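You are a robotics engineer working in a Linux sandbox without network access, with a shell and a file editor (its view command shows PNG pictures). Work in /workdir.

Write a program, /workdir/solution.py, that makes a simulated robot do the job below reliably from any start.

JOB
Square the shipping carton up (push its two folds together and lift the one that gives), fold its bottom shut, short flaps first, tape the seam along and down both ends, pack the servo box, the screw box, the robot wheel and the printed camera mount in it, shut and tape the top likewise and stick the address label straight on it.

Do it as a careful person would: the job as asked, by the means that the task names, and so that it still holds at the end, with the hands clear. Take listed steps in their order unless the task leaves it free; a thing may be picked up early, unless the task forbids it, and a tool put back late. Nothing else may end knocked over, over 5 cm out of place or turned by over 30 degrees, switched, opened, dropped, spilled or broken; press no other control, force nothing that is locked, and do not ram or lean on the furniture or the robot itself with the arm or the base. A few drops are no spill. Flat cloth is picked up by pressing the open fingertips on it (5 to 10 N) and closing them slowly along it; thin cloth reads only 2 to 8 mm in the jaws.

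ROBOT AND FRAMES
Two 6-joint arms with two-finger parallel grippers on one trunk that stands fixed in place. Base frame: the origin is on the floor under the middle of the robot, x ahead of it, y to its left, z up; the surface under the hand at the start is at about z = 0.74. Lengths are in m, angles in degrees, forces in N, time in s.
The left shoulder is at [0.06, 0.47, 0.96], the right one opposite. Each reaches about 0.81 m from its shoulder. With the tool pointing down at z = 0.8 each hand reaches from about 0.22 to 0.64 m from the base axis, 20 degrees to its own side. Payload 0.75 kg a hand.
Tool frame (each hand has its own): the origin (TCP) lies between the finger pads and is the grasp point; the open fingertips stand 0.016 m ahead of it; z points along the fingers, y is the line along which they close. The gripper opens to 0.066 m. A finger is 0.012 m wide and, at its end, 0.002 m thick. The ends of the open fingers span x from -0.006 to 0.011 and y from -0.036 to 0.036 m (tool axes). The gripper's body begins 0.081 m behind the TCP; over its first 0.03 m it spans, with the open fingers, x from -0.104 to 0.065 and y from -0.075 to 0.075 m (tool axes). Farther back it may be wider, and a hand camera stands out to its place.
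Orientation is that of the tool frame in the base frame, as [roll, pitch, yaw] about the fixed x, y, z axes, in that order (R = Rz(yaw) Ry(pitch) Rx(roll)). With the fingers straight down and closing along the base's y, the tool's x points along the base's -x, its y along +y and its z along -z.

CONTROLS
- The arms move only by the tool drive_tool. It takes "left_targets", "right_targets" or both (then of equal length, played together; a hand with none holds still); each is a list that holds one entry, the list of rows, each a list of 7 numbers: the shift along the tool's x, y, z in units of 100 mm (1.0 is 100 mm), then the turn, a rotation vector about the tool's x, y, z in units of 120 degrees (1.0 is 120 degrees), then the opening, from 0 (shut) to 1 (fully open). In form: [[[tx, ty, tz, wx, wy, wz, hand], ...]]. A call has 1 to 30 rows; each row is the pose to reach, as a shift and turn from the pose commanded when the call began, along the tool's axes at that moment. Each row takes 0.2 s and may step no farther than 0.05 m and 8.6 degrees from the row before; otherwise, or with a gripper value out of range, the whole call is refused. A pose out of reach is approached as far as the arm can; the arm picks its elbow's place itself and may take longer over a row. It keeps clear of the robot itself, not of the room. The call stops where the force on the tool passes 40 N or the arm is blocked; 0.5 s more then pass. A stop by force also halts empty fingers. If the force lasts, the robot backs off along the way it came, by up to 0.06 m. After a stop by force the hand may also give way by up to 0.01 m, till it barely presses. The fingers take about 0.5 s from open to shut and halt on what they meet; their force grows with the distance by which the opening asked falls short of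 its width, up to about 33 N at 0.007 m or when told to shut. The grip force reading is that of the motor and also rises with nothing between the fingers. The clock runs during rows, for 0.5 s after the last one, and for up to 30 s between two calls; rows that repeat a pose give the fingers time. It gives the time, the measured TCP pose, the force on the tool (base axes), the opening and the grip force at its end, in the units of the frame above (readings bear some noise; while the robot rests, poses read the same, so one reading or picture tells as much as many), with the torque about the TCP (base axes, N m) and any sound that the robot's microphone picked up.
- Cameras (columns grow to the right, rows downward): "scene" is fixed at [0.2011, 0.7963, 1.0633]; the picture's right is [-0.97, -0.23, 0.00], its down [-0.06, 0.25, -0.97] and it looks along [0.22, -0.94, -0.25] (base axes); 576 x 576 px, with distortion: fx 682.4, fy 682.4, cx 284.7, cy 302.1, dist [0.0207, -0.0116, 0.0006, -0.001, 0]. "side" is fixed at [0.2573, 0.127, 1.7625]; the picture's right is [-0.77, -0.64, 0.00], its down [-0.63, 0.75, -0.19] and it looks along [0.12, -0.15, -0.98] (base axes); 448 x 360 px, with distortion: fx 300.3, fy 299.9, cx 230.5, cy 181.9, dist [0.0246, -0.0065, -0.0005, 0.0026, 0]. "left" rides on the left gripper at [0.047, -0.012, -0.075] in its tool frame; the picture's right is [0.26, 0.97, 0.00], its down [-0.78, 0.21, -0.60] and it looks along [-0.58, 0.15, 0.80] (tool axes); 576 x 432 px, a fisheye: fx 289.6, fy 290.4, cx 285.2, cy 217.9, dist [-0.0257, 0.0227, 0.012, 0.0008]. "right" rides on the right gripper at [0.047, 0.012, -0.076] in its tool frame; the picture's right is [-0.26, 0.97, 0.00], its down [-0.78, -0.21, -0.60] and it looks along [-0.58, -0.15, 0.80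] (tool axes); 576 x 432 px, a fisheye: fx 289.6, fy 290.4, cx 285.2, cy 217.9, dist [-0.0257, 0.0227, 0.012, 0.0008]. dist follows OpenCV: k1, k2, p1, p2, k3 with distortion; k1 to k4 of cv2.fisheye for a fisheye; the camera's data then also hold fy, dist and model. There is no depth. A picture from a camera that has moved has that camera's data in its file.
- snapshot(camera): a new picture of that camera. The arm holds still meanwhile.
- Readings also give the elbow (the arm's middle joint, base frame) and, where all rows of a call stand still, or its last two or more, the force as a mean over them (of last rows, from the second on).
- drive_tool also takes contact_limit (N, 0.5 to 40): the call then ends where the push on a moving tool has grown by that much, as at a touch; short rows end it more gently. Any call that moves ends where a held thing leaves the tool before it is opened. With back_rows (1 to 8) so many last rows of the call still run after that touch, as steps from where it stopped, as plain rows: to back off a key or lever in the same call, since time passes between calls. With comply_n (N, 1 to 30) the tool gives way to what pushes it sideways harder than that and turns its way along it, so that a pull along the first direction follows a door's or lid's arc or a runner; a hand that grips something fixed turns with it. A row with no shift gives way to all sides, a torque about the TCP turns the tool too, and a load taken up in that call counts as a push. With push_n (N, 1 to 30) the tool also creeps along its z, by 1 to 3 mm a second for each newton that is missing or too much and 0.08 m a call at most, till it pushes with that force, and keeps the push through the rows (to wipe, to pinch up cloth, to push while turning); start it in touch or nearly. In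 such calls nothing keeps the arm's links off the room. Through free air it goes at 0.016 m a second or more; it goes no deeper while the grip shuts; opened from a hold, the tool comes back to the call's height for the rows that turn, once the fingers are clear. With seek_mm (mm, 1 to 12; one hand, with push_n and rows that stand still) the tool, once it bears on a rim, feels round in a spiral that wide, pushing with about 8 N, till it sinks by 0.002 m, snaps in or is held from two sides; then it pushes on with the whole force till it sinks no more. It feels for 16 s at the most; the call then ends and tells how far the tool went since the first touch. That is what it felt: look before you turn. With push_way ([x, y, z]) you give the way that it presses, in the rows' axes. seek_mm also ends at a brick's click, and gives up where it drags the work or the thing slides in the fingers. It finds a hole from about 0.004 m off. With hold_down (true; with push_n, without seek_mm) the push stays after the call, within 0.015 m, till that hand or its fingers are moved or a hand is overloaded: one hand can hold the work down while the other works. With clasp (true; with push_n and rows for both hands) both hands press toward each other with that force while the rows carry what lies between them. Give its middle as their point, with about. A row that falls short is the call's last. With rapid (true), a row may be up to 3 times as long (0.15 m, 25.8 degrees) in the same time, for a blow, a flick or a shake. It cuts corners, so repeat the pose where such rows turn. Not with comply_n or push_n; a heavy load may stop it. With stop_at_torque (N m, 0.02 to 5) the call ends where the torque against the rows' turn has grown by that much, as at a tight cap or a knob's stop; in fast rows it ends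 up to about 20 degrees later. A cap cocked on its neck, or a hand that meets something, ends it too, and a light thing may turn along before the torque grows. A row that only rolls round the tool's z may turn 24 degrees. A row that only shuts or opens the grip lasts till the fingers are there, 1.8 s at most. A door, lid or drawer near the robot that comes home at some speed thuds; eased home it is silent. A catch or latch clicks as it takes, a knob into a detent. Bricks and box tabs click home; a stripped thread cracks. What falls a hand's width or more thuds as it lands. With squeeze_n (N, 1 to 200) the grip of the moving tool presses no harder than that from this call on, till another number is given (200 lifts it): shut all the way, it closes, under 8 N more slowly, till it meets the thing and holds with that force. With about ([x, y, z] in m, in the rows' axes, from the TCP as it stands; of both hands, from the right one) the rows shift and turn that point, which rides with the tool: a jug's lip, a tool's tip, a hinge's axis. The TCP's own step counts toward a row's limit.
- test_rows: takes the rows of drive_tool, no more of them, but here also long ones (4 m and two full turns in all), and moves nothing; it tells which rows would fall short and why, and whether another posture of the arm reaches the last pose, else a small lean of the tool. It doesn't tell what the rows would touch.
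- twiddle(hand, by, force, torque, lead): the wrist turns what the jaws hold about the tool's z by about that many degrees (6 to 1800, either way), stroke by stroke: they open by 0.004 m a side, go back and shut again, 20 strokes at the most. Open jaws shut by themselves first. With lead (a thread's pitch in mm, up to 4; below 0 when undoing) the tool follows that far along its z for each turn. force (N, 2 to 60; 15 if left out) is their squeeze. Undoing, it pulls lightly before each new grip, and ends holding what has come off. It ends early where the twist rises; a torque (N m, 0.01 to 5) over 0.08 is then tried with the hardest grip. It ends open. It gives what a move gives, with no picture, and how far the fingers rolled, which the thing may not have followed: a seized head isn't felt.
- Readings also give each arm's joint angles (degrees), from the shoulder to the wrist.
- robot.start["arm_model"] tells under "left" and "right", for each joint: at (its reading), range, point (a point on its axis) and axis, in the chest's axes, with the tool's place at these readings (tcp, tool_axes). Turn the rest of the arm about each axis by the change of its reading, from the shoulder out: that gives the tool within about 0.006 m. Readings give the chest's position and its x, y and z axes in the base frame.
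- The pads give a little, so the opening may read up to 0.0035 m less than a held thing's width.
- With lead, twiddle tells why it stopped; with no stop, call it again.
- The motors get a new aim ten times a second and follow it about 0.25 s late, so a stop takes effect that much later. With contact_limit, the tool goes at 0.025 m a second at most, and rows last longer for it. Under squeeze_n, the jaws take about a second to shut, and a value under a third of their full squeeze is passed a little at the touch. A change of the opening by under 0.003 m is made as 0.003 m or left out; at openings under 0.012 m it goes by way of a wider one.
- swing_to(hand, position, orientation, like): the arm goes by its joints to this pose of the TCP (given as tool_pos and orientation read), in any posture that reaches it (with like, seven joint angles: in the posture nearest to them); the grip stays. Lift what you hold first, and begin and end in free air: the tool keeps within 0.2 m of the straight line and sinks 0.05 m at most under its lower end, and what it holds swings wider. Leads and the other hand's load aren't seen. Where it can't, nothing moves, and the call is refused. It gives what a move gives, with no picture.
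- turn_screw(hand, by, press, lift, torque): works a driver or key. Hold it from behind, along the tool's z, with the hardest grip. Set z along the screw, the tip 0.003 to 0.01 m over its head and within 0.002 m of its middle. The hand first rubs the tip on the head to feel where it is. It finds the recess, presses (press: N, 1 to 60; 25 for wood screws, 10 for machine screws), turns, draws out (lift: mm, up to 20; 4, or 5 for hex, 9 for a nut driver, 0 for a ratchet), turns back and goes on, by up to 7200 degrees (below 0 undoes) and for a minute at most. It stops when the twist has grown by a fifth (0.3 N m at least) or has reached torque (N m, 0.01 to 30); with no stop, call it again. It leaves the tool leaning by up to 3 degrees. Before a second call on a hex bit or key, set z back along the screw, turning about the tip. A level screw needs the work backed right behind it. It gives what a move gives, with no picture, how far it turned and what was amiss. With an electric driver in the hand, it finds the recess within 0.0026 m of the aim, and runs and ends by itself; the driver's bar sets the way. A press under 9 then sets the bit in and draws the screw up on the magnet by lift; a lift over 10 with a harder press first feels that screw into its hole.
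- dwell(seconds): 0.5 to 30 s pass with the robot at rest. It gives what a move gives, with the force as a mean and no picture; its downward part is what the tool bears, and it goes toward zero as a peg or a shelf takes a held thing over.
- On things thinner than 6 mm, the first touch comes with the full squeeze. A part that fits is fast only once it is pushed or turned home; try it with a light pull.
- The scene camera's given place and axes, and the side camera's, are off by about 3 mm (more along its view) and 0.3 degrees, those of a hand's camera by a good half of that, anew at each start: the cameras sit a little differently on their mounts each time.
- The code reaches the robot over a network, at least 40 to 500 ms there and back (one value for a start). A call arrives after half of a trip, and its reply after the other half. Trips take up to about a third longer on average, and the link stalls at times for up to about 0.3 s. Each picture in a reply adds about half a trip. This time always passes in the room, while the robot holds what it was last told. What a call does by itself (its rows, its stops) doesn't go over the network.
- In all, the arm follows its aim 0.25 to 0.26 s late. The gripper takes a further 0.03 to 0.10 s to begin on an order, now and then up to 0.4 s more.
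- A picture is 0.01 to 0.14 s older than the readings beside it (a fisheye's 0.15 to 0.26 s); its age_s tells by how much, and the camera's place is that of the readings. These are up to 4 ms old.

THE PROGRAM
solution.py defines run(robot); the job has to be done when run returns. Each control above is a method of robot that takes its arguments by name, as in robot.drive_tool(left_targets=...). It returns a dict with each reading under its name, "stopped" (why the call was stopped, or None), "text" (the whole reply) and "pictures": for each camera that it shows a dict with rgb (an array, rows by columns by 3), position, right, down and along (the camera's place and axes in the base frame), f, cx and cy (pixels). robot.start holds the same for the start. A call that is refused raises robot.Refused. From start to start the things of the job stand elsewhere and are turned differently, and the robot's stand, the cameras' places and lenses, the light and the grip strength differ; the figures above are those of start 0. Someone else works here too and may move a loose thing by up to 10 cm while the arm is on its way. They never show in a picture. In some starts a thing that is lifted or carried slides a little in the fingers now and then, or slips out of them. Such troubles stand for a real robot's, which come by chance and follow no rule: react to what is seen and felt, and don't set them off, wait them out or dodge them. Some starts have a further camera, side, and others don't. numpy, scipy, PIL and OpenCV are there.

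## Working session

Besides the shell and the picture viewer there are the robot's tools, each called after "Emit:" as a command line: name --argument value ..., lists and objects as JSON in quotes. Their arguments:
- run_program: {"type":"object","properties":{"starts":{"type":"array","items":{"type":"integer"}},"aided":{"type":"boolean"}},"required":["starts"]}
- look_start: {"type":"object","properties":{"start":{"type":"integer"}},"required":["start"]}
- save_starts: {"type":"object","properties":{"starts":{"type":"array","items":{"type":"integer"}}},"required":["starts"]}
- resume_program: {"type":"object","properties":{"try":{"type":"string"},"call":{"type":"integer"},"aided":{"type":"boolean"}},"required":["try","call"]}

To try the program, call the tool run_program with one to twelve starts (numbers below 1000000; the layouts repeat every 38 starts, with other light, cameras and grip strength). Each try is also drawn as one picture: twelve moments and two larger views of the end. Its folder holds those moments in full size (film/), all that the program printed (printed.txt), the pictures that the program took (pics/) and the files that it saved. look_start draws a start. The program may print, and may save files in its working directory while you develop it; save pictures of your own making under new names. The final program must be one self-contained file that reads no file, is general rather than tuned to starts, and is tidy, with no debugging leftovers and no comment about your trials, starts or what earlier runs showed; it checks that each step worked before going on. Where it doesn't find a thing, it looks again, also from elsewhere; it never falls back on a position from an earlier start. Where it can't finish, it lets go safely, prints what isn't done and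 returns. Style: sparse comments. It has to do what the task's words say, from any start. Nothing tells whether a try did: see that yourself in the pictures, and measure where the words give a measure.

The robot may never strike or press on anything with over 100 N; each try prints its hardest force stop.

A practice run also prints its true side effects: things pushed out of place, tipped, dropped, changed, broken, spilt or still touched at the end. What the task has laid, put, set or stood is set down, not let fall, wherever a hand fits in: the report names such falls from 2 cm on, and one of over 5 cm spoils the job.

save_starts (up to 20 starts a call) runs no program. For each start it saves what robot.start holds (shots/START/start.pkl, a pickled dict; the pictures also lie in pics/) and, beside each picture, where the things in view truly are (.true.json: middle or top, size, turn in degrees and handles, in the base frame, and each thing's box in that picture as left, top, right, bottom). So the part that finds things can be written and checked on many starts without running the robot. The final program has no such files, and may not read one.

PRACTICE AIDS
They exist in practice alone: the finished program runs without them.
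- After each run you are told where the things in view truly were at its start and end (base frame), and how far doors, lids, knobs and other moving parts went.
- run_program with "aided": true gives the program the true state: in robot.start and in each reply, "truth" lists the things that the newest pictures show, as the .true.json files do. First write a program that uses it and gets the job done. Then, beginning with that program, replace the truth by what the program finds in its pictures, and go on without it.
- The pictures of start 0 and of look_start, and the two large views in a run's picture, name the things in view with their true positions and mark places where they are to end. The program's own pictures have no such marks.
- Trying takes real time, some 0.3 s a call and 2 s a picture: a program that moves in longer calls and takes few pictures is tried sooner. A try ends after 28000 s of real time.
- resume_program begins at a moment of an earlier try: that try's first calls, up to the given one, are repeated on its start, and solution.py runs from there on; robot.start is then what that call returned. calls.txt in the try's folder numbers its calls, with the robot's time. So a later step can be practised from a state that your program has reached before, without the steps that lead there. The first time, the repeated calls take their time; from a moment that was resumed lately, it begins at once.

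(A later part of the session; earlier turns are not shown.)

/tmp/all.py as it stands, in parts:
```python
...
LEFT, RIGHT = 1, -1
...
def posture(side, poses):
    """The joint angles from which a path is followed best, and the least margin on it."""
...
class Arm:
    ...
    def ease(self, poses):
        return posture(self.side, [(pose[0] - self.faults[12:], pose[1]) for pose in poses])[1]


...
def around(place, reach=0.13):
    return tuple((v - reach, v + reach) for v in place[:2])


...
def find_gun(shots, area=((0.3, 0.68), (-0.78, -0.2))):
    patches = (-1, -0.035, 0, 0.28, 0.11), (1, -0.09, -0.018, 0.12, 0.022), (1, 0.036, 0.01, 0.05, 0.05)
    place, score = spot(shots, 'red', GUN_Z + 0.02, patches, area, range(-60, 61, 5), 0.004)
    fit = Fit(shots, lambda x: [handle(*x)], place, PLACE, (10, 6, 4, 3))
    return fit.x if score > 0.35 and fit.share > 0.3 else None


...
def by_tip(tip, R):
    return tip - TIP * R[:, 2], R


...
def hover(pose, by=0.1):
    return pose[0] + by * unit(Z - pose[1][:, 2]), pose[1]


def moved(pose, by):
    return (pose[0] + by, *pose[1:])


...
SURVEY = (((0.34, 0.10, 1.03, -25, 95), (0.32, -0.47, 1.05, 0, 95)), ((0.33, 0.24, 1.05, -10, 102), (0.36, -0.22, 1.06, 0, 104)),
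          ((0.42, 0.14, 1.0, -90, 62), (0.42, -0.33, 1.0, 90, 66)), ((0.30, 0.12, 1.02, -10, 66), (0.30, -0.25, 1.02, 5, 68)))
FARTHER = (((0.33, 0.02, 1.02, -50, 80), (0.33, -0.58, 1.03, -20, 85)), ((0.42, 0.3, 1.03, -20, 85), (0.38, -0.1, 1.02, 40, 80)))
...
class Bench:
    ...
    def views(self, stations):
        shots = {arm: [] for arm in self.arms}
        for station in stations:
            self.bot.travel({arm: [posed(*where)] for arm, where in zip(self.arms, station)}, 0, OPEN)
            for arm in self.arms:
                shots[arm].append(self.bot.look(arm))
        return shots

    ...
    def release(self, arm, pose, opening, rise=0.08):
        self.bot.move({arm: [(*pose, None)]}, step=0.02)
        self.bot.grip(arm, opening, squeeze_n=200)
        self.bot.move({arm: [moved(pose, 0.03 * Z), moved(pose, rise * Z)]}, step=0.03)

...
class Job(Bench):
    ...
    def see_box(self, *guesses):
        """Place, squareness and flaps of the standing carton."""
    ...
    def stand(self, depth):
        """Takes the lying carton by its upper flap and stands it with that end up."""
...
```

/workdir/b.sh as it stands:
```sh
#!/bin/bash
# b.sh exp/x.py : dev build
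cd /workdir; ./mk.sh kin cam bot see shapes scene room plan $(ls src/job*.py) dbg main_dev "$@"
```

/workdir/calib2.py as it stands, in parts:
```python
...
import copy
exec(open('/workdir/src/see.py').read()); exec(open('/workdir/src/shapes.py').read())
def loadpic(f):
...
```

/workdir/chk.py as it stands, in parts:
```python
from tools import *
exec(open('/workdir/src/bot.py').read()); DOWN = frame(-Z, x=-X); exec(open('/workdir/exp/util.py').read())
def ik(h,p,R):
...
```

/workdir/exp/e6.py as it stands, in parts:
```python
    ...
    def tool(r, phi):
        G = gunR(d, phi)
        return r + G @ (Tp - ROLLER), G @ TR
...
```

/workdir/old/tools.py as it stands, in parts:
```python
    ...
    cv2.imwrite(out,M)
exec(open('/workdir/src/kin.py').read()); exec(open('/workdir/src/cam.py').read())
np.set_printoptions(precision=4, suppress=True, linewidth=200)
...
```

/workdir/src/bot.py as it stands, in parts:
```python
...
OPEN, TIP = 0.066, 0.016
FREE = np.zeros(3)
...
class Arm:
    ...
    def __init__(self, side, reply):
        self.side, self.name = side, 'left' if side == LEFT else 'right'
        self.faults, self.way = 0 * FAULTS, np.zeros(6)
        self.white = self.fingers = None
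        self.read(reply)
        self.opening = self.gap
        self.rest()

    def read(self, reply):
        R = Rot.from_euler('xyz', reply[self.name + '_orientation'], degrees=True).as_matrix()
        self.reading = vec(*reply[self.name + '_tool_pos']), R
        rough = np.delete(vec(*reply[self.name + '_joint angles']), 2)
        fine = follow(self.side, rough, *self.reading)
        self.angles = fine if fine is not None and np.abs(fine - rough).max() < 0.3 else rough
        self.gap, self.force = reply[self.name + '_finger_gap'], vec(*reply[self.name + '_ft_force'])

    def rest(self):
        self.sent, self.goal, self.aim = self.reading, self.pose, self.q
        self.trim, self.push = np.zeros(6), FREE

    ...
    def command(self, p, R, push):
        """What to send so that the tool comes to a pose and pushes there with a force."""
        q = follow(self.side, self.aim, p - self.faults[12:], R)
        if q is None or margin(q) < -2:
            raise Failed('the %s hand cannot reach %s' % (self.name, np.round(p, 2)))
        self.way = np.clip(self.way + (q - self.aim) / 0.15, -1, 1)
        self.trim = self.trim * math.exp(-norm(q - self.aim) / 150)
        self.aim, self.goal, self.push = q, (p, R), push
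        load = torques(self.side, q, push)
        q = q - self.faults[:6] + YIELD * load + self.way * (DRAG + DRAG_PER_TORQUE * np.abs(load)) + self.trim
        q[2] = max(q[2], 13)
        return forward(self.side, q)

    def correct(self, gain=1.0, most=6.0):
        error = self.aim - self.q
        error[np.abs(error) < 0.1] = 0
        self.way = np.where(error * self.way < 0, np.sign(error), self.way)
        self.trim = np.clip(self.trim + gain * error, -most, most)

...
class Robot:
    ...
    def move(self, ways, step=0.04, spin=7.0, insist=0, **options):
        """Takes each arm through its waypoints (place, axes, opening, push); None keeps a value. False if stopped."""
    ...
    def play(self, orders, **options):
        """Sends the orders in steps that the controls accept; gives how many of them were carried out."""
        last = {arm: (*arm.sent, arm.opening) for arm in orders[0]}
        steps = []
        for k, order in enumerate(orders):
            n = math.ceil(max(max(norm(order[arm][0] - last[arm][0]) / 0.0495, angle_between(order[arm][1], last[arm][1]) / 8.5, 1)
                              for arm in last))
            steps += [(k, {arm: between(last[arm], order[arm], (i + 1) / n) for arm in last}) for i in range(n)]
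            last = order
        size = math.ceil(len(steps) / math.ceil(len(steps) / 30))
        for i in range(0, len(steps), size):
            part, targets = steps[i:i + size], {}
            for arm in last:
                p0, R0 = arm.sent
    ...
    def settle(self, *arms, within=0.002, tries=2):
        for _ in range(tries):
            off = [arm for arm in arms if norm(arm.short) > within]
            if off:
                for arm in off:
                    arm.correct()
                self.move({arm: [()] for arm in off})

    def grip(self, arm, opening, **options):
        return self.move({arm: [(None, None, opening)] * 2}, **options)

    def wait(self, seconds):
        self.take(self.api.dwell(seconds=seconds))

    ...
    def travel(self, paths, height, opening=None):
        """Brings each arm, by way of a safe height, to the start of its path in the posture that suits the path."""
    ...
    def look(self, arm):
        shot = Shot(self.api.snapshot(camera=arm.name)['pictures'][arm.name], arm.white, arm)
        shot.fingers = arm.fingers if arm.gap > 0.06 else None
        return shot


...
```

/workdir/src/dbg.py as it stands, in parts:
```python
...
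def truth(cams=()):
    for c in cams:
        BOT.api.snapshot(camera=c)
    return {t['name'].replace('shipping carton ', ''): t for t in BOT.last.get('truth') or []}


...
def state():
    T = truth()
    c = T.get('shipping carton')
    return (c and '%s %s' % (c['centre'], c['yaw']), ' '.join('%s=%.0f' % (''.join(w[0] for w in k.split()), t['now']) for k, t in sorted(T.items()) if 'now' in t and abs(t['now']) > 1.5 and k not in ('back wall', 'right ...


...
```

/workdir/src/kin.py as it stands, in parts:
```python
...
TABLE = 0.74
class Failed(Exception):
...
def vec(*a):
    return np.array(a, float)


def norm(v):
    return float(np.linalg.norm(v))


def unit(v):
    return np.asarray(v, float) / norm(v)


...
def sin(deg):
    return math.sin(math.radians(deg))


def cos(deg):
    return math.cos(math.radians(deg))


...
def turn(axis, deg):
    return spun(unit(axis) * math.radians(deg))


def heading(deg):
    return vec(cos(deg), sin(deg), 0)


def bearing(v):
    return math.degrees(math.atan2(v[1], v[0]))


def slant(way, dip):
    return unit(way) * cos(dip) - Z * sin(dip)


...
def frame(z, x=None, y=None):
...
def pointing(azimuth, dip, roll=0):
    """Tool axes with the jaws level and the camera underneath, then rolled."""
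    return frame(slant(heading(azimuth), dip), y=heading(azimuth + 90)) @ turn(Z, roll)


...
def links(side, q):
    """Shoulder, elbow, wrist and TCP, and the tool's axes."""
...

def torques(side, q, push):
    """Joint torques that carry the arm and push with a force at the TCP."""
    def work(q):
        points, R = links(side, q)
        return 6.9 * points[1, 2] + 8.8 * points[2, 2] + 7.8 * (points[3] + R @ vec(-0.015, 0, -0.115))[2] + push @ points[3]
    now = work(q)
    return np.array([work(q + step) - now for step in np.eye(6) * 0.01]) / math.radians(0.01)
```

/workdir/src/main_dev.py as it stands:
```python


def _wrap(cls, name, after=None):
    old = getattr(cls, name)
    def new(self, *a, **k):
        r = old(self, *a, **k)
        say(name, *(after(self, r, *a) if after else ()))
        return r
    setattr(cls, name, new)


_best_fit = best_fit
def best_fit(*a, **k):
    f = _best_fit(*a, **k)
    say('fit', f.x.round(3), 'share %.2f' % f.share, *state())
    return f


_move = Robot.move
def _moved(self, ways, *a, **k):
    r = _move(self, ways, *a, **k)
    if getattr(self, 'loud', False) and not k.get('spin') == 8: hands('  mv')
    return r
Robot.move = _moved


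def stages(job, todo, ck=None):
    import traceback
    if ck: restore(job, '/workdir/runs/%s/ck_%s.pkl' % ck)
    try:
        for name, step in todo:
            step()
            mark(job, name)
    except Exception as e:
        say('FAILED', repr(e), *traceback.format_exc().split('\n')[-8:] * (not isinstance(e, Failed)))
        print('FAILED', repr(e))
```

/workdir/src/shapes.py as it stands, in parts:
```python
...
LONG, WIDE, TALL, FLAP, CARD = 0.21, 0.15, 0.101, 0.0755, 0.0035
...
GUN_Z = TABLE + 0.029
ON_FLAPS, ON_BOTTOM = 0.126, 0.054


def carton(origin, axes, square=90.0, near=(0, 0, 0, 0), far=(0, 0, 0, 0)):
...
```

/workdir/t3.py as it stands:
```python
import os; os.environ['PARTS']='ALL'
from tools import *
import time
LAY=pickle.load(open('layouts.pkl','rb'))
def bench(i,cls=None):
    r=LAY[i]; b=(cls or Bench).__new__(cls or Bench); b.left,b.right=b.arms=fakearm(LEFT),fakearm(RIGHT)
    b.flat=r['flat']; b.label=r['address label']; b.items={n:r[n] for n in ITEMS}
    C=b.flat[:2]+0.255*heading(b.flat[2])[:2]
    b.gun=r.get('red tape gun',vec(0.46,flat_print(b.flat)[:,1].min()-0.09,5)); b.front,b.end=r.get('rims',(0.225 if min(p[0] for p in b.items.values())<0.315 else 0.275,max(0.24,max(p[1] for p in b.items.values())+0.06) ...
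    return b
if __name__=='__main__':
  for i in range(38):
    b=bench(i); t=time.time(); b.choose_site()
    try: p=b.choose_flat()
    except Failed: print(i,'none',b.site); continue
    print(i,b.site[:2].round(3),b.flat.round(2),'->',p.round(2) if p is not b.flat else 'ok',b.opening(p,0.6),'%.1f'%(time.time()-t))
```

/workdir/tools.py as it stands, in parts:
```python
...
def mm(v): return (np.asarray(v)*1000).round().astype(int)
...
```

```bash
cd /workdir && python3 - <<'EOF'
import re
s=open('src/kin.py').read()
s=s.replace('''def torques(side, q, push):
    """Joint torques that carry the arm and push with a force at the TCP."""
    def work(q):
        points, R = links(side, q)
        return 6.9 * points[1, 2] + 8.8 * points[2, 2] + 7.8 * (points[3] + R @ vec(-0.015, 0, -0.115))[2] + push @ points[3]
''','''def torques(side, q, forces):
    """Joint torques that carry the arm and give forces at points of the tool."""
    def work(q):
        points, R = links(side, q)
        return 6.9 * points[1, 2] + 8.8 * points[2, 2] + sum(
            force @ (points[3] + R @ point) for force, point in [(7.8 * Z, vec(-0.015, 0, -0.115))] + forces)
''')
open('src/kin.py','w').write(s)
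s=open('src/bot.py').read()
s=s.replace("load = torques(self.side, q, push)","load = torques(self.side, q, [(push, self.nose), (self.weight * Z, self.nose / 2)])")
s=s.replace("        self.white = self.fingers = None\n","        self.white = self.fingers = None\n        self.nose, self.weight = FREE, 0\n")
s=s.replace('''        last = {arm: (*arm.sent, arm.opening) for arm in orders[0]}
        steps = []
        for k, order in enumerate(orders):
''','''        last = {arm: (*arm.sent, arm.opening) for arm in self.arms}
        steps = []
        for k, order in enumerate(orders):
            order = {**last, **order}
''')
open('src/bot.py','w').write(s)
s=open('src/shapes.py').read()
s=s.replace("ON_FLAPS, ON_BOTTOM = 0.126, 0.054\n","ON_FLAPS, ON_BOTTOM = 0.126, 0.054\nGUN_GRIP, ROLLER = vec(-0.085, -0.018, 0), vec(0.141, -0.05, 0)\n")
open('src/shapes.py','w').write(s)
EOF
cat > src/job4.py <<'EOF'

    def rim(self):
        """The middle of the carton's upper end, the way along its seam and the way across."""
        x, y, yaw = self.box[:3]
        return vec(x, y, TABLE + self.depth + TALL / 2), heading(yaw), heading(yaw + 90)

    def fold_short(self):
        """Both hands push the short flaps in against each other."""
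        def at(arm, inward, height, force=0.0):
            way = u * arm.side
            return (*by_tip(top - (LONG / 2 - inward) * way + height * Z, pointing(bearing(way), 50)), 0.033,
                    force * unit(height * way - inward * Z))

        top, u, w = self.rim()
        arc = ((-0.045, 0.055), (0, 0.05, 1), (0.025, 0.043, 3), (0.043, 0.022, 4), (0.047, 0, 4), (0.043, -0.02, 4), (0.04, -0.03, 4))
        paths = {arm: [at(arm, *point) for point in arc] for arm in self.arms}
        self.bot.travel({arm: [at(arm, -0.05, 0.1)] + path for arm, path in paths.items()}, self.height, 0.033)
        self.bot.move({arm: path[:1] for arm, path in paths.items()})
        self.bot.settle(*self.arms, within=0.003, tries=1)
        self.bot.move(paths, step=0.012, insist=1)
        self.bot.wait(3)
        self.bot.move({arm: [at(arm, 0.03, 0.03), at(arm, -0.02, 0.11)] for arm in self.arms}, step=0.025, insist=1)

    def crease(self, end, gap):
        """Pinches a short flap against its wall, so that it stays level."""
        def at(opening, height=-0.024):
            return (*by_tip(top + end * u * (0.108 - min(opening, 0.03) / 2) + height * Z, pointing(self.box[2] + 90, 90)), opening)

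        arm, (top, u, w) = self.right, self.rim()
        self.bot.travel({arm: [at(OPEN, 0.1), at(OPEN)]}, self.height, OPEN)
        self.bot.move({arm: [at(OPEN, 0.035)]})
        self.bot.settle(arm, within=0.003, tries=1)
        self.bot.move({arm: [(*at(OPEN), -3 * Z)]}, step=0.015)
        self.bot.move({arm: [at(opening) for opening in (0.045, 0.045, 0.03, 0.03, 0.02, 0.02, gap, gap)]}, insist=4)
        self.bot.wait(3)
        self.bot.move({arm: [(*at(0.03), FREE), at(OPEN), at(OPEN), at(OPEN, 0.03), at(OPEN, 0.1)]}, step=0.03, insist=4)

    def fold_long(self):
        """The left hand folds the near flap and the right hand the far one, each with its inner finger."""
        def at(arm, inward, height, force=0.0):
            way = w * arm.side
            return (*by_tip(top - (0.113 - inward) * way + (height + 0.004) * Z, pointing(bearing(u * arm.side), 50 - 5 * arm.side)),
                    OPEN, force * unit(height * way - inward * Z))

        top, u, w = self.rim()
        arc = ((5, 0.052, 0.15), (18, 0.052, 0.22), (30, 0.05, 0.33), (42, 0.048, 0.42), (55, 0.045, 0.44), (68, 0.042, 0.38),
               (82, 0.04, 0.4), (92, 0.04, 0.5))
        paths = {arm: [at(arm, r * sin(a), r * cos(a), torque / r) for a, r, torque in arc] for arm in self.arms}
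        out = {arm: min(-0.02, -0.015 + 0.055 * sin(flap)) for arm, flap in zip(self.arms, self.box[4::2])}
        self.bot.travel({arm: [at(arm, out[arm], 0.11)] + path for arm, path in paths.items()}, self.height, OPEN)
        self.bot.move({arm: [at(arm, out[arm], 0.05)] for arm in self.arms}, step=0.03)
        self.bot.settle(*self.arms, within=0.003, tries=1)
        for k in range(len(arc)):
            self.bot.move({arm: path[k:k + 1] for arm, path in paths.items()}, step=0.015, insist=1)
            for arm in self.arms:
                arm.correct(0.5)
        self.bot.wait(6)
        self.bot.move({arm: [at(arm, 0.04, 0.03), at(arm, 0.025, 0.06), at(arm, 0, 0.11)] for arm in self.arms}, step=0.02, insist=1)

    def fold(self):
        """Folds the upper end shut, short flaps first."""
        for gap in (0.012, 0.012, 0.009, 0.009):
            if min(self.box[5::2]) > 84:
                break
            if min(self.box[5::2]) < 55:
                self.fold_short()
                self.box[5::2] = 76
            self.see_box(self.box)
            self.rest(self.left)
            for end, flap in zip((1, -1), self.box[5::2]):
                if 55 < flap < 86:
                    self.crease(end, gap)
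            self.box[5::2] = 89
            self.see_box(self.box)
        else:
            raise Failed('the short flaps do not stay down')
        for _ in range(3):
            self.fold_long()
            self.see_box(np.r_[self.box[:4], 53, 89, 53, 89], self.box)
            if min(self.box[4::2]) > 38:
                return
        raise Failed('the long flaps do not stay folded')
EOF
cat > src/job5.py <<'EOF'

    def straddle(self, height=0.0, push=FREE):
        """The open left hand with a finger on each long flap."""
        top, u, w = self.rim()
        return (*by_tip(top - 0.062 * u + (height + 0.006) * Z, pointing(self.box[2], 40)), OPEN, push)

    def hold_shut(self):
        arm = self.left
        self.bot.travel({arm: [self.straddle(0.08), self.straddle()]}, self.height, OPEN)
        self.bot.move({arm: [self.straddle(0.055)]})
        self.bot.settle(arm)
        self.bot.move({arm: [self.straddle(0.03, -4 * Z), self.straddle(0.01, -12 * Z), self.straddle(0, -16 * Z)]}, step=0.01, insist=2)

    def gun_arc(self, rises):
        """The right hand on the handle while the gun leans by so many degrees on its nose."""
        a = heading(self.gun[2])
        p = vec(*self.gun[:2], GUN_Z) + turn(Z, self.gun[2]) @ GUN_GRIP
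        return [(p + 0.23 * ((1 - cos(rise)) * a / 2 + sin(rise) * Z), pointing(self.gun[2], 75)) for rise in rises]

    def take_gun(self):
        """Lifts the gun by the end of its handle and lets it swing into line with the hand."""
        arm = self.right
        for _ in range(4):
            (pose,) = self.gun_arc([0])
            self.bot.travel({arm: [moved(hover(pose, 0.16), 0.04 * heading(self.gun[2])), pose]}, self.height, OPEN)
            before, found = self.gun, find_gun([self.bot.look(arm)], around(self.gun, 0.14))
            if found is None:
                found = find_gun(sum(self.views(FARTHER[:1] + SURVEY[:1]).values(), []))
            self.gun = before if found is None else found
            if found is None or norm((found - before) * (1, 1, 0.002)) > 0.04:
                continue
            pose, *arc = self.gun_arc((0, 15, 30, 45, 60, 75))
            self.bot.move({arm: [(*hover(pose, 0.05), 0.05)]})
            self.bot.settle(arm)
            self.bot.move({arm: [pose]}, step=0.02)
            self.bot.settle(arm, tries=1)
            self.bot.grip(arm, 0, squeeze_n=200)
            if 0.012 < arm.gap < 0.028:
                hanging = arc[-1][0] + 0.04 * Z, pointing(self.gun[2], 90)
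                self.bot.move({arm: [(*point, None, 2 * Z) for point in arc] + [moved(arc[-1], 0.04 * Z), hanging]}, step=0.025, insist=1)
                for squeeze in (20, 12, 8):
                    self.bot.grip(arm, 0, squeeze_n=squeeze)
                self.bot.grip(arm, 0, squeeze_n=200)
                if arm.gap > 0.012:
                    arm.nose, arm.weight = ROLLER_IN_HAND, 3.0
                    return self.bot.move({arm: [(None, None, None, FREE)]})
            self.release(arm, arm.goal, OPEN)
        raise Failed('the tape gun could not be taken')

    def lay_gun(self):
        arm = self.right
        arc = self.gun_arc((80, 68, 56, 44, 32, 20, 10, 4, 0))
        self.bot.travel({arm: [moved(arc[0], 0.03 * Z)] + arc}, 1.06)
        arm.nose, arm.weight = FREE, 0
        self.bot.move({arm: arc}, step=0.02, insist=1)
        self.release(arm, arc[-1], 0.05)

    def rolling(self, along, height, lean, play, push=FREE):
        """The right hand with the gun's roller at a place by the seam and its handle leaning over the way ahead."""
        top, u, w = self.rim()
        origin, axes = in_hand(*self.held[:3], self.held[3] + play)
        R = frame(slant(-u, lean), x=-w) @ HANGING @ axes.T
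        return top + along * u + (height + 0.003) * Z - R @ (origin + axes @ ROLLER), R, 0, push

    def tape(self):
        """Tapes from the middle of the seam to its right end and down the wall, and cuts."""
        def roll(*where, step=0.012):
            self.bot.move({self.left: [self.straddle(0, hold)], arm: [self.rolling(*where)]}, step=step, insist=1)
            return self.bot.heard

        arm, (top, u, w), hold = self.right, self.rim(), -16 * Z
        self.held = vec(0, 0, 0, 4)
        self.bot.travel({arm: [self.rolling(0.03, 0.08, 55, 0), self.rolling(0, 0, 45, -13), self.rolling(0.122, -0.06, 4, 0)]}, 1.15)
        self.see_gun()
        roll(-0.012, 0.035, 55, 0, step=0.03)
        self.bot.settle(arm)
        self.see_gun()
        roll(-0.012, 0.025, 55, 0)
        self.bot.settle(arm)
        roll(-0.012, 0.012, 55, 0)
        roll(-0.012, 0.012, 45, -13, -4 * Z)
        for along, lean in ((0.01, 45), (0.03, 45), (0.05, 42), (0.07, 34), (0.088, 22), (0.1, 10)):
            roll(along, 0.012, lean, -13, -4 * Z)
        hold = hold + 4 * u
        roll(0.106, 0.012, 5, 0)
        roll(0.117, 0.008, 4, 0, -2 * u)
        for height in (-0.004, -0.02, -0.04, -0.06):
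            roll(0.122, height, 3, 0, -5 * u)
        roll(0.135, -0.055, 4, 0)
        roll(0.14, -0.042, 52, 0, step=0.03)
        self.bot.settle(arm)
        for along, force in ((0.13, 0), (0.126, 2), (0.124, 4), (0.122, 5), (0.12, 6), (0.118, 7)):
            if 'snap' in roll(along, -0.04, 53, 0, -force * u):
                break
        roll(0.17, -0.03, 54, 0, step=0.02)
        self.bot.move({self.left: [self.straddle(), self.straddle(0.08)]}, step=0.02, insist=1)
EOF
cat >> src/shapes.py <<'EOF'


HANGING = np.column_stack([Z, Y, -X])
ROLLER_IN_HAND = HANGING @ (ROLLER - GUN_GRIP)


def in_hand(along, across, swing, play):
    """The gun's origin and axes in those of the tool."""
    axes = turn(Y, swing) @ turn(-X, play) @ HANGING
    return -axes @ (GUN_GRIP + vec(along, 0, across)), axes
EOF
python3 - <<'EOF'
import os; os.chdir('/workdir')
exec(open('tools.py').read())
# sign of play: hanging should steepen the gun
u=heading(-82); w=heading(8); R=frame(slant(-u,55),x=-w)
for play in (0,4):
    o,G=in_hand(0,0,0,play); a=R@G[:,0]; print(play, math.degrees(math.atan2(-a[2],-a@u)), R@(o+G@ROLLER))
EOF
```

```text
0 54.99999999999999 [-0.0144  0.1024 -0.2035]
4 50.999999999999986 [-0.0163  0.1162 -0.1958]
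```

```bash
cd /workdir && sed -i 's/turn(Y, swing) @ turn(-X, play)/turn(Y, swing) @ turn(X, play)/' src/shapes.py && cat >> src/main_dev.py <<'EOF'


def gun_true(job):
    from scipy.optimize import least_squares
    g = truth().get('red tape gun')
    if not g: return None
    p, R = job.right.pose
    c, h = np.array(g['centre']), np.array(g['handles'][0])
    def res(x):
        o, G = in_hand(*x[:4]); G = R @ G; o = p + R @ o + R[:, 1] * x[4]
        return np.r_[(o - c) / 0.001, (o + G @ vec(-0.094, -0.018, 0) - h) / 0.001, x / vec(0.02, 0.02, 20, 20, 0.003)]
    x = least_squares(res, np.zeros(5), x_scale=[0.01, 0.01, 5, 5, 0.01]).x
    o, G = in_hand(*x[:4]); G = R @ G
    return x, c + G @ ROLLER, G


def gun_state(job):
    t = gun_true(job) if job.right.weight else None
    if t is None: return ''
    x, ro, G = t; top, u, w = job.rim(); B = np.column_stack([u, w, Z]); g = B.T @ G
    return 'held %s %s roller %s phi %.0f lean %.0f' % (mm(x[[0, 1, 4]]), x[2:4].round(0), mm((ro - top - 0.003 * Z) @ B), math.degrees(math.atan2(-g[2, 0], -g[0, 0])), math.degrees(math.asin(g[2, 2])))


_hands = hands
def hands(tag=''):
    _hands(tag + ' ' + (gun_state(JOB) if 'JOB' in globals() else ''))
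_jinit = Job.__init__
def _jstart(self, robot):
    _jinit(self, robot)
    global JOB
    JOB = self
Job.__init__ = _jstart
for _n in ('fold_short', 'crease', 'fold_long', 'hold_shut', 'take_gun', 'lay_gun', 'tape', 'stand'):
    _wrap(Job, _n, lambda s, r, *a: state())
EOF
cat > exp/r1.py <<'EOF'


def see_gun(self):
    for arm in self.arms: self.bot.look(arm)
    truth(['scene'])
    self.held = gun_true(self)[0][:4]
    hands('see_gun')
Job.see_gun = see_gun


def run(robot):
    job = Job(robot)
    def loud(on):
        job.bot.loud = on
    def taped():
        job.tape(); truth(['scene']); job.lay_gun(); loud(False); job.see_box(np.r_[job.box[:4], 90, 90, 90, 90])
    stages(job, [('survey', job.survey), ('square', job.square_up), ('stood', lambda: (loud(True), job.stand(ON_FLAPS))), ('folded', job.fold),
                 ('gun', lambda: (job.hold_shut(), job.take_gun())), ('taped', taped)])
EOF
./b.sh exp/r1.py && python3 - <<'EOF'
import os; os.chdir('/workdir')
exec(open('t3.py').read().split("if __name__")[0])
# reach check of the new paths
class B:
    def __getattr__(s,n): return lambda *a,**k: None
for depth in (ON_FLAPS,ON_BOTTOM):
  for site in ((0.33,-0.14,-82),(0.37,-0.14,-82),(0.37,-0.17,-90),(0.35,-0.12,-75)):
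    j=bench(1,Job); j.depth=depth; j.box=np.r_[site,90,0,0,0,0]; j.height=1.0; out=[]
    class Bot(B):
        heard=''
        def travel(s,paths,*a,**k): out.append(' '.join('%s%.0f'%(a.name[0],a.ease(p)) for a,p in paths.items()))
    j.bot=Bot()
    for a in j.arms: a.correct=lambda *a:None
    j.see_gun=lambda:None
    j.fold_short(); j.crease(1,.012); j.crease(-1,.012); j.fold_long(); j.hold_shut(); j.tape()
    full=[j.rolling(*k) for k in ((0.03,0.08,55,0),(0,0,45,-13),(0.07,0.012,34,-13),(0.1,0.012,10,-13),(0.122,-0.06,3,0),(0.14,-0.042,52,0),(0.17,-0.03,54,0))]
    print(depth,site,out,j.right.ease(full),posture(RIGHT,full)[0].round(0))
for i in range(0,38,3):
    j=bench(i,Job); print(i,j.gun.round(2),round(j.right.ease(j.gun_arc((0,15,30,45,60,80)))),end='; ')
EOF
```

```text
0.126 (0.33, -0.14, -82) ['l24 r39', 'r41', 'r29', 'l22 r46', 'l18', 'r15'] 14.658683168370999 [ 13.  -6.  77.  40. 101.  16.]
0.126 (0.37, -0.14, -82) ['l29 r46', 'r39', 'r24', 'l26 r37', 'l23', 'r14'] 13.222086701360183 [ 12.   2.  68.  40. 103.  16.]
0.126 (0.37, -0.17, -90) ['l27 r39', 'r41', 'r27', 'l27 r46', 'l32', 'r16'] 15.840510326748301 [ 7. -6. 78. 39. 99. 17.]
0.126 (0.35, -0.12, -75) ['l20 r44', 'r39', 'r24', 'l20 r32', 'l12', 'r11'] 10.71356774218691 [ 16.   6.  63.  41. 106.  14.]
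0.054 (0.33, -0.14, -82) ['l16 r37', 'r45', 'r34', 'l13 r42', 'l13', 'r19'] 17.98388188826536 [13. -8. 94. 39. 90.  7.]
0.054 (0.37, -0.14, -82) ['l21 r42', 'r48', 'r30', 'l17 r37', 'l18', 'r16'] 14.824805338760427 [12. -1. 86. 39. 91.  6.]
0.054 (0.37, -0.17, -90) ['l21 r37', 'r45', 'r33', 'l22 r42', 'l26', 'r20'] 18.730343839429793 [ 7. -9. 95. 39. 88.  8.]
0.054 (0.35, -0.12, -75) ['l11 r45', 'r48', 'r30', 'l10 r34', 'l8', 'r13'] 11.935401366486616 [16.  2. 82. 39. 94.  4.]
0 [ 0.44 -0.45 12.  ] 6; 3 [ 0.46 -0.44 -4.  ] 5; 6 [ 0.5  -0.52 -7.  ] 9; 9 [ 0.42 -0.51 11.  ] 8; 12 [ 0.48 -0.6   2.  ] 15; 15 [ 0.46 -0.49  5.  ] 7; 18 [ 0.46 -0.57  5.  ] 12; 21 [ 0.46 -0.55  5.  ] 11; 24 [ 0.46 -0.57  5.  ] 13; 27 [ 0.46 -0.52  5.  ] 9; 30 [ 0.46 -0.57  5.  ] 13; 33 [ 0.46 -0.54  5.  ] 10; 36 [ 0.46 -0.57  5.  ] 13; 
```

Emit:
run_program --starts '[1,2,5,7]' --aided true

```text
start 1: the program ran to its end; ended at 152 s after 93 calls; force stops 0; side effects: none; picture: runs/049_start1/film.png
truly, at the start (base frame, m): shipping carton middle [0.392, -0.043, 0.742], turned -77.0 degrees; servo box middle [0.318, 0.176, 0.754], turned -115.0 degrees; shipping carton inside top [0.349, -0.053, 0.818], turned -77.0 degrees; screw box middle [0.414, 0.184, 0.756], turned -37.0 degrees; robot wheel middle [0.418, 0.288, 0.751], turned 68.0 degrees; printed camera mount middle [0.33, 0.297, 0.757], turned 37.0 degrees; address label middle [0.592, 0.253, 0.815], turned -87.0 degrees; shipping carton left bottom flap middle [0.303, -0.032, 0.748], turned to 0.0 degrees (shut 90.0, open 0.0); shipping carton front bottom flap middle [0.305, -0.062, 0.742], turned to 0.0 degrees (shut 90.0, open 0.0); shipping carton left wall middle [0.385, -0.013, 0.748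], turned to 2.0 degrees (shut 90.0, open 0.0); shipping carton back bottom flap middle [0.339, -0.208, 0.751], turned to 0.0 degrees (shut 90.0, open 0.0); shipping carton back wall middle [0.425, -0.189, 0.751], turned to 178.0 degrees (shut 90.0, open 0.0); shipping carton right bottom flap middle [0.349, -0.237, 0.744], turned to -0.0 degrees (shut 90.0, open 0.0); shipping carton left top flap middle [0.468, 0.005, 0.748], turned to 0.0 degrees (shut 90.0, open 0.0); shipping carton front top flap middle [0.479, -0.023, 0.742], turned to 0.0 degrees (shut 90.0, open 0.0); shipping carton back top flap middle [0.512, -0.169, 0.751], turned to 0.0 degrees (shut 90.0, open 0.0)
truly, at the end (base frame, m): shipping carton middle [0.295, -0.126, 0.866], turned -82.0 degrees; servo box middle [0.375, 0.382, 0.754], turned -180.0 degrees; shipping carton inside top [0.371, -0.116, 0.911], turned -82.0 degrees; screw box middle [0.481, 0.161, 0.756], turned -179.0 degrees; robot wheel middle [0.418, 0.288, 0.751], turned 68.0 degrees; printed camera mount middle [0.33, 0.297, 0.757], turned 37.0 degrees; address label middle [0.592, 0.253, 0.815], turned -87.0 degrees; shipping carton back bottom flap middle [0.45, -0.121, 0.955], turned to -1.4 degrees (shut 90.0, open 0.0); shipping carton left bottom flap middle [0.357, -0.018, 0.951], turned to -0.0 degrees (shut 90.0, open 0.0); shipping carton front bottom flap middle [0.295, -0.126, 0.955], turned to 0.1 degrees (shut 90.0, open 0.0); shipping carton right bottom flap middle [0.387, -0.23, 0.951], turned to -0.0 degrees (shut 90.0, open 0.0); shipping carton back wall middle [0.449, -0.121, 0.866], turned to 96.4 degrees (shut 90.0, open 0.0); shipping carton left wall middle [0.357, -0.018, 0.866], turned to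 83.6 degrees (shut 90.0, open 0.0); shipping carton right wall middle [0.387, -0.23, 0.866], turned to 83.6 degrees (shut 90.0, open 0.0); shipping carton left top flap middle [0.357, -0.018, 0.782], turned to 0.0 degrees (shut 90.0, open 0.0); shipping carton back top flap middle [0.449, -0.121, 0.778], turned to 0.1 degrees (shut 90.0, open 0.0)
truly, parts that move: shipping carton left bottom flap turns from 90 (shut) to 0 (open) degrees: 0 at the start, 0 to 0 on the way, -0 at the end; shipping carton front bottom flap turns from 90 (shut) to 0 (open) degrees: 0 at the start, 0 to 0.1 on the way, 0.1 at the end; shipping carton left wall turns from 90 (shut) to 0 (open) degrees: 2 at the start, 2 to 135 on the way, 83.6 at the end; shipping carton back bottom flap turns from 90 (shut) to 0 (open) degrees: 0 at the start, -9.7 to 0 on the way, -1.4 at the end; shipping carton back wall turns from 90 (shut) to 0 (open) degrees: 178 at the start, 45 to 178 on the way, 96.4 at the end; shipping carton right bottom flap turns from 90 (shut) to 0 (open) degrees: -0 at the start, -0 to -0 on the way, -0 at the end; shipping carton left top flap turns from 90 (shut) to 0 (open) degrees: 0 at the start, 0 to 0 on the way, 0 at the end; shipping carton front top flap turns from 90 (shut) to 0 (open) degrees: 0 at the start, 0 to 0.1 on the way, 0.1 at the end
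FAILED TypeError("unsupported operand type(s) for -: 'float' and 'NoneType'")

start 2: the program ran to its end; ended at 299 s after 197 calls; force stops 0; side effects: none; picture: runs/049_start2/film.png
truly, at the start (base frame, m): shipping carton middle [0.465, -0.222, 0.742], turned -112.0 degrees; servo box middle [0.324, 0.038, 0.754], turned -155.0 degrees; shipping carton inside top [0.424, -0.205, 0.818], turned -112.0 degrees; screw box middle [0.334, 0.222, 0.756], turned 131.0 degrees; robot wheel middle [0.425, 0.042, 0.751], turned 156.0 degrees; printed camera mount middle [0.423, 0.128, 0.757], turned 142.0 degrees; address label middle [0.527, 0.044, 0.815], turned -96.0 degrees; shipping carton left bottom flap middle [0.398, -0.162, 0.748], turned to 0.0 degrees (shut 90.0, open 0.0); shipping carton front bottom flap middle [0.383, -0.188, 0.742], turned to 0.0 degrees (shut 90.0, open 0.0); label feeder middle [0.553, 0.041, 0.777], turned -96.0 degrees; shipping carton left wall middle [0.476, -0.194, 0.748], turned to 2.0 degrees (shut 90.0, open 0.0); shipping carton back bottom flap middle [0.327, -0.327, 0.751], turned to 0.0 degrees (shut 90.0, open 0.0); shipping carton back wall middle [0.409, -0.361, 0.751], turned to 178.0 degrees (shut 90.0, open 0.0); shipping carton right bottom flap middle [0.319, -0.357, 0.744], turned to -0.0 degrees (shut 90.0, open 0.0); shipping carton left top flap middle [0.555, -0.225, 0.748], turned to 0.0 degrees (shut 90.0, open 0.0); shipping carton front top flap middle [0.548, -0.255, 0.742], turned to 0.0 degrees (shut 90.0, open 0.0)
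truly, at the end (base frame, m): shipping carton middle [0.369, -0.108, 0.742], turned -75.0 degrees; servo box middle [0.457, 0.222, 0.754], turned -180.0 degrees; shipping carton inside top [0.326, -0.119, 0.818], turned -75.0 degrees; screw box middle [0.334, 0.222, 0.756], turned 131.0 degrees; robot wheel middle [0.56, 0.24, 0.751], turned 155.0 degrees; printed camera mount middle [0.423, 0.128, 0.757], turned 142.0 degrees; address label middle [0.527, 0.044, 0.815], turned -96.0 degrees; shipping carton back bottom flap middle [0.322, -0.276, 0.751], turned to 0.2 degrees (shut 90.0, open 0.0); shipping carton left wall middle [0.361, -0.079, 0.748], turned to 2.0 degrees (shut 90.0, open 0.0); shipping carton left bottom flap middle [0.279, -0.101, 0.748], turned to 0.3 degrees (shut 90.0, open 0.0); shipping carton back wall middle [0.408, -0.252, 0.751], turned to 178.0 degrees (shut 90.0, open 0.0); shipping carton left top flap middle [0.443, -0.056, 0.748], turned to -0.0 degrees (shut 90.0, open 0.0); shipping carton front bottom flap middle [0.283, -0.131, 0.742], turned to 0.1 degrees (shut 90.0, open 0.0); shipping carton front top flap middle [0.454, -0.084, 0.742], turned to 0.3 degrees (shut 90.0, open 0.0); label feeder middle [0.553, 0.041, 0.777], turned -96.0 degrees; shipping carton back top flap middle [0.494, -0.229, 0.751], turned to 0.3 degrees (shut 90.0, open 0.0)
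truly, parts that move: shipping carton left bottom flap turns from 90 (shut) to 0 (open) degrees: 0 at the start, 0 to 0.4 on the way, 0.3 at the end; shipping carton front bottom flap turns from 90 (shut) to 0 (open) degrees: 0 at the start, 0 to 0.1 on the way, 0.1 at the end; shipping carton left wall turns from 90 (shut) to 0 (open) degrees: 2 at the start, 2 to 2 on the way, 2 at the end; shipping carton back bottom flap turns from 90 (shut) to 0 (open) degrees: 0 at the start, 0 to 0.2 on the way, 0.2 at the end; shipping carton back wall turns from 90 (shut) to 0 (open) degrees: 178 at the start, 178 to 178 on the way, 178 at the end; shipping carton right bottom flap turns from 90 (shut) to 0 (open) degrees: -0 at the start, -0 to 0.2 on the way, 0.2 at the end; shipping carton left top flap turns from 90 (shut) to 0 (open) degrees: 0 at the start, -0.1 to 0.2 on the way, -0 at the end; shipping carton front top flap turns from 90 (shut) to 0 (open) degrees: 0 at the start, 0 to 0.3 on the way, 0.3 at the end
FAILED Failed('the carton does not stay square')

start 5: the program ran to its end; ended at 346 s after 221 calls; force stops 1, the hardest at 40 N; side effects: none; picture: runs/049_start5/film.png
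truly, at the start (base frame, m): shipping carton middle [0.351, -0.098, 0.742], turned -63.0 degrees; servo box middle [0.302, 0.077, 0.754], turned -64.0 degrees; shipping carton inside top [0.311, -0.118, 0.818], turned -63.0 degrees; screw box middle [0.346, 0.168, 0.756], turned 28.0 degrees; robot wheel middle [0.354, 0.271, 0.751], turned -15.0 degrees; printed camera mount middle [0.504, 0.011, 0.757], turned 105.0 degrees; address label middle [0.511, 0.219, 0.815], turned -106.0 degrees; label feeder middle [0.536, 0.212, 0.777], turned -106.0 degrees; shipping carton left bottom flap middle [0.262, -0.109, 0.748], turned to 0.0 degrees (shut 90.0, open 0.0); shipping carton front bottom flap middle [0.272, -0.138, 0.742], turned to 0.0 degrees (shut 90.0, open 0.0); shipping carton left top flap middle [0.414, -0.033, 0.748], turned to 0.0 degrees (shut 90.0, open 0.0); shipping carton left wall middle [0.338, -0.071, 0.748], turned to 2.0 degrees (shut 90.0, open 0.0); shipping carton back bottom flap middle [0.339, -0.272, 0.751], turned to 0.0 degrees (shut 90.0, open 0.0); shipping carton front top flap middle [0.43, -0.058, 0.742], turned to 0.0 degrees (shut 90.0, open 0.0); shipping carton back wall middle [0.418, -0.232, 0.751], turned to 178.0 degrees (shut 90.0, open 0.0); shipping carton back top flap middle [0.498, -0.192, 0.751], turned to 0.0 degrees (shut 90.0, open 0.0)
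truly, at the end (base frame, m): shipping carton middle [0.333, -0.042, 0.742], turned -71.0 degrees; servo box middle [0.256, 0.283, 0.754], turned -180.0 degrees; shipping carton inside top [0.291, -0.056, 0.818], turned -71.0 degrees; screw box middle [0.398, 0.168, 0.756], turned 0.0 degrees; robot wheel middle [0.354, 0.271, 0.751], turned -15.0 degrees; printed camera mount middle [0.504, 0.011, 0.757], turned 105.0 degrees; address label middle [0.511, 0.219, 0.815], turned -106.0 degrees; shipping carton back bottom flap middle [0.298, -0.213, 0.751], turned to 0.2 degrees (shut 90.0, open 0.0); shipping carton left wall middle [0.323, -0.013, 0.748], turned to 2.0 degrees (shut 90.0, open 0.0); shipping carton back wall middle [0.382, -0.184, 0.751], turned to 178.0 degrees (shut 90.0, open 0.0); shipping carton left bottom flap middle [0.243, -0.041, 0.748], turned to 0.2 degrees (shut 90.0, open 0.0); shipping carton left top flap middle [0.403, 0.014, 0.748], turned to 0.1 degrees (shut 90.0, open 0.0); shipping carton front bottom flap middle [0.249, -0.071, 0.742], turned to 0.1 degrees (shut 90.0, open 0.0); shipping carton front top flap middle [0.417, -0.013, 0.742], turned to 0.3 degrees (shut 90.0, open 0.0); shipping carton back top flap middle [0.466, -0.155, 0.751], turned to 0.2 degrees (shut 90.0, open 0.0); label feeder middle [0.536, 0.212, 0.777], turned -106.0 degrees
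truly, parts that move: shipping carton left bottom flap turns from 90 (shut) to 0 (open) degrees: 0 at the start, 0 to 0.2 on the way, 0.2 at the end; shipping carton front bottom flap turns from 90 (shut) to 0 (open) degrees: 0 at the start, 0 to 0.2 on the way, 0.1 at the end; shipping carton left top flap turns from 90 (shut) to 0 (open) degrees: 0 at the start, 0 to 0.1 on the way, 0.1 at the end; shipping carton left wall turns from 90 (shut) to 0 (open) degrees: 2 at the start, 2 to 2 on the way, 2 at the end; shipping carton back bottom flap turns from 90 (shut) to 0 (open) degrees: 0 at the start, 0 to 0.2 on the way, 0.2 at the end; shipping carton front top flap turns from 90 (shut) to 0 (open) degrees: 0 at the start, 0 to 0.3 on the way, 0.3 at the end; shipping carton back wall turns from 90 (shut) to 0 (open) degrees: 178 at the start, 178 to 178 on the way, 178 at the end; shipping carton back top flap turns from 90 (shut) to 0 (open) degrees: 0 at the start, 0 to 0.2 on the way, 0.2 at the end
FAILED Failed('the flat carton could not be brought within reach')

start 7: the program ran to its end; ended at 338 s after 185 calls; force stops 0; side effects: none; picture: runs/049_start7/film.png
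truly, at the start (base frame, m): shipping carton middle [0.399, -0.147, 0.742], turned -68.0 degrees; servo box middle [0.302, 0.04, 0.754], turned 161.0 degrees; shipping carton inside top [0.357, -0.164, 0.818], turned -68.0 degrees; screw box middle [0.402, 0.144, 0.756], turned -20.0 degrees; robot wheel middle [0.409, 0.03, 0.751], turned 21.0 degrees; printed camera mount middle [0.565, 0.007, 0.757], turned -36.0 degrees; address label middle [0.559, 0.131, 0.815], turned -65.0 degrees; shipping carton left bottom flap middle [0.309, -0.151, 0.748], turned to 0.0 degrees (shut 90.0, open 0.0); shipping carton front bottom flap middle [0.316, -0.181, 0.742], turned to 0.0 degrees (shut 90.0, open 0.0); shipping carton back bottom flap middle [0.372, -0.32, 0.751], turned to 0.0 degrees (shut 90.0, open 0.0); shipping carton left wall middle [0.387, -0.119, 0.748], turned to 2.0 degrees (shut 90.0, open 0.0); shipping carton back wall middle [0.455, -0.287, 0.751], turned to 178.0 degrees (shut 90.0, open 0.0); shipping carton right bottom flap middle [0.387, -0.346, 0.744], turned to -0.0 degrees (shut 90.0, open 0.0); shipping carton left top flap middle [0.466, -0.088, 0.748], turned to 0.0 degrees (shut 90.0, open 0.0); label feeder middle [0.582, 0.142, 0.777], turned -65.0 degrees; shipping carton front top flap middle [0.481, -0.114, 0.742], turned to 0.0 degrees (shut 90.0, open 0.0)
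truly, at the end (base frame, m): shipping carton middle [0.318, -0.193, 0.866], turned -26.0 degrees; servo box middle [0.266, 0.183, 0.754], turned 1.0 degrees; shipping carton inside top [0.352, -0.124, 0.911], turned -26.0 degrees; screw box middle [0.403, 0.225, 0.756], turned 180.0 degrees; robot wheel middle [0.447, 0.124, 0.751], turned -25.0 degrees; printed camera mount middle [0.565, 0.007, 0.757], turned -36.0 degrees; address label middle [0.559, 0.131, 0.815], turned -65.0 degrees; shipping carton left bottom flap middle [0.275, -0.089, 0.951], turned to -1.4 degrees (shut 90.0, open 0.0); shipping carton front bottom flap middle [0.317, -0.194, 0.955], turned to -1.4 degrees (shut 90.0, open 0.0); shipping carton back bottom flap middle [0.425, -0.082, 0.955], turned to -1.2 degrees (shut 90.0, open 0.0); shipping carton left wall middle [0.276, -0.09, 0.866], turned to 71.7 degrees (shut 90.0, open 0.0); shipping carton right bottom flap middle [0.466, -0.185, 0.951], turned to 0.8 degrees (shut 90.0, open 0.0); shipping carton back wall middle [0.424, -0.083, 0.866], turned to 108.3 degrees (shut 90.0, open 0.0); shipping carton right wall middle [0.467, -0.185, 0.866], turned to 71.7 degrees (shut 90.0, open 0.0); shipping carton left top flap middle [0.276, -0.09, 0.782], turned to 0.0 degrees (shut 90.0, open 0.0); shipping carton front top flap middle [0.318, -0.193, 0.778], turned to -0.4 degrees (shut 90.0, open 0.0)
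truly, parts that move: shipping carton left bottom flap turns from 90 (shut) to 0 (open) degrees: 0 at the start, -2.7 to 1.4 on the way, -1.4 at the end; shipping carton front bottom flap turns from 90 (shut) to 0 (open) degrees: 0 at the start, -1.4 to 0.4 on the way, -1.4 at the end; shipping carton back bottom flap turns from 90 (shut) to 0 (open) degrees: 0 at the start, -8.6 to 0.6 on the way, -1.2 at the end; shipping carton left wall turns from 90 (shut) to 0 (open) degrees: 2 at the start, 2 to 135 on the way, 71.7 at the end; shipping carton back wall turns from 90 (shut) to 0 (open) degrees: 178 at the start, 45 to 178 on the way, 108.3 at the end; shipping carton right bottom flap turns from 90 (shut) to 0 (open) degrees: -0 at the start, -0 to 1.8 on the way, 0.8 at the end; shipping carton left top flap turns from 90 (shut) to 0 (open) degrees: 0 at the start, 0 to 0 on the way, 0 at the end; shipping carton front top flap turns from 90 (shut) to 0 (open) degrees: 0 at the start, -1.8 to 1.6 on the way, -0.4 at the end
FAILED Failed('the left hand cannot reach [ 0.3  -0.26  1.04]')
```

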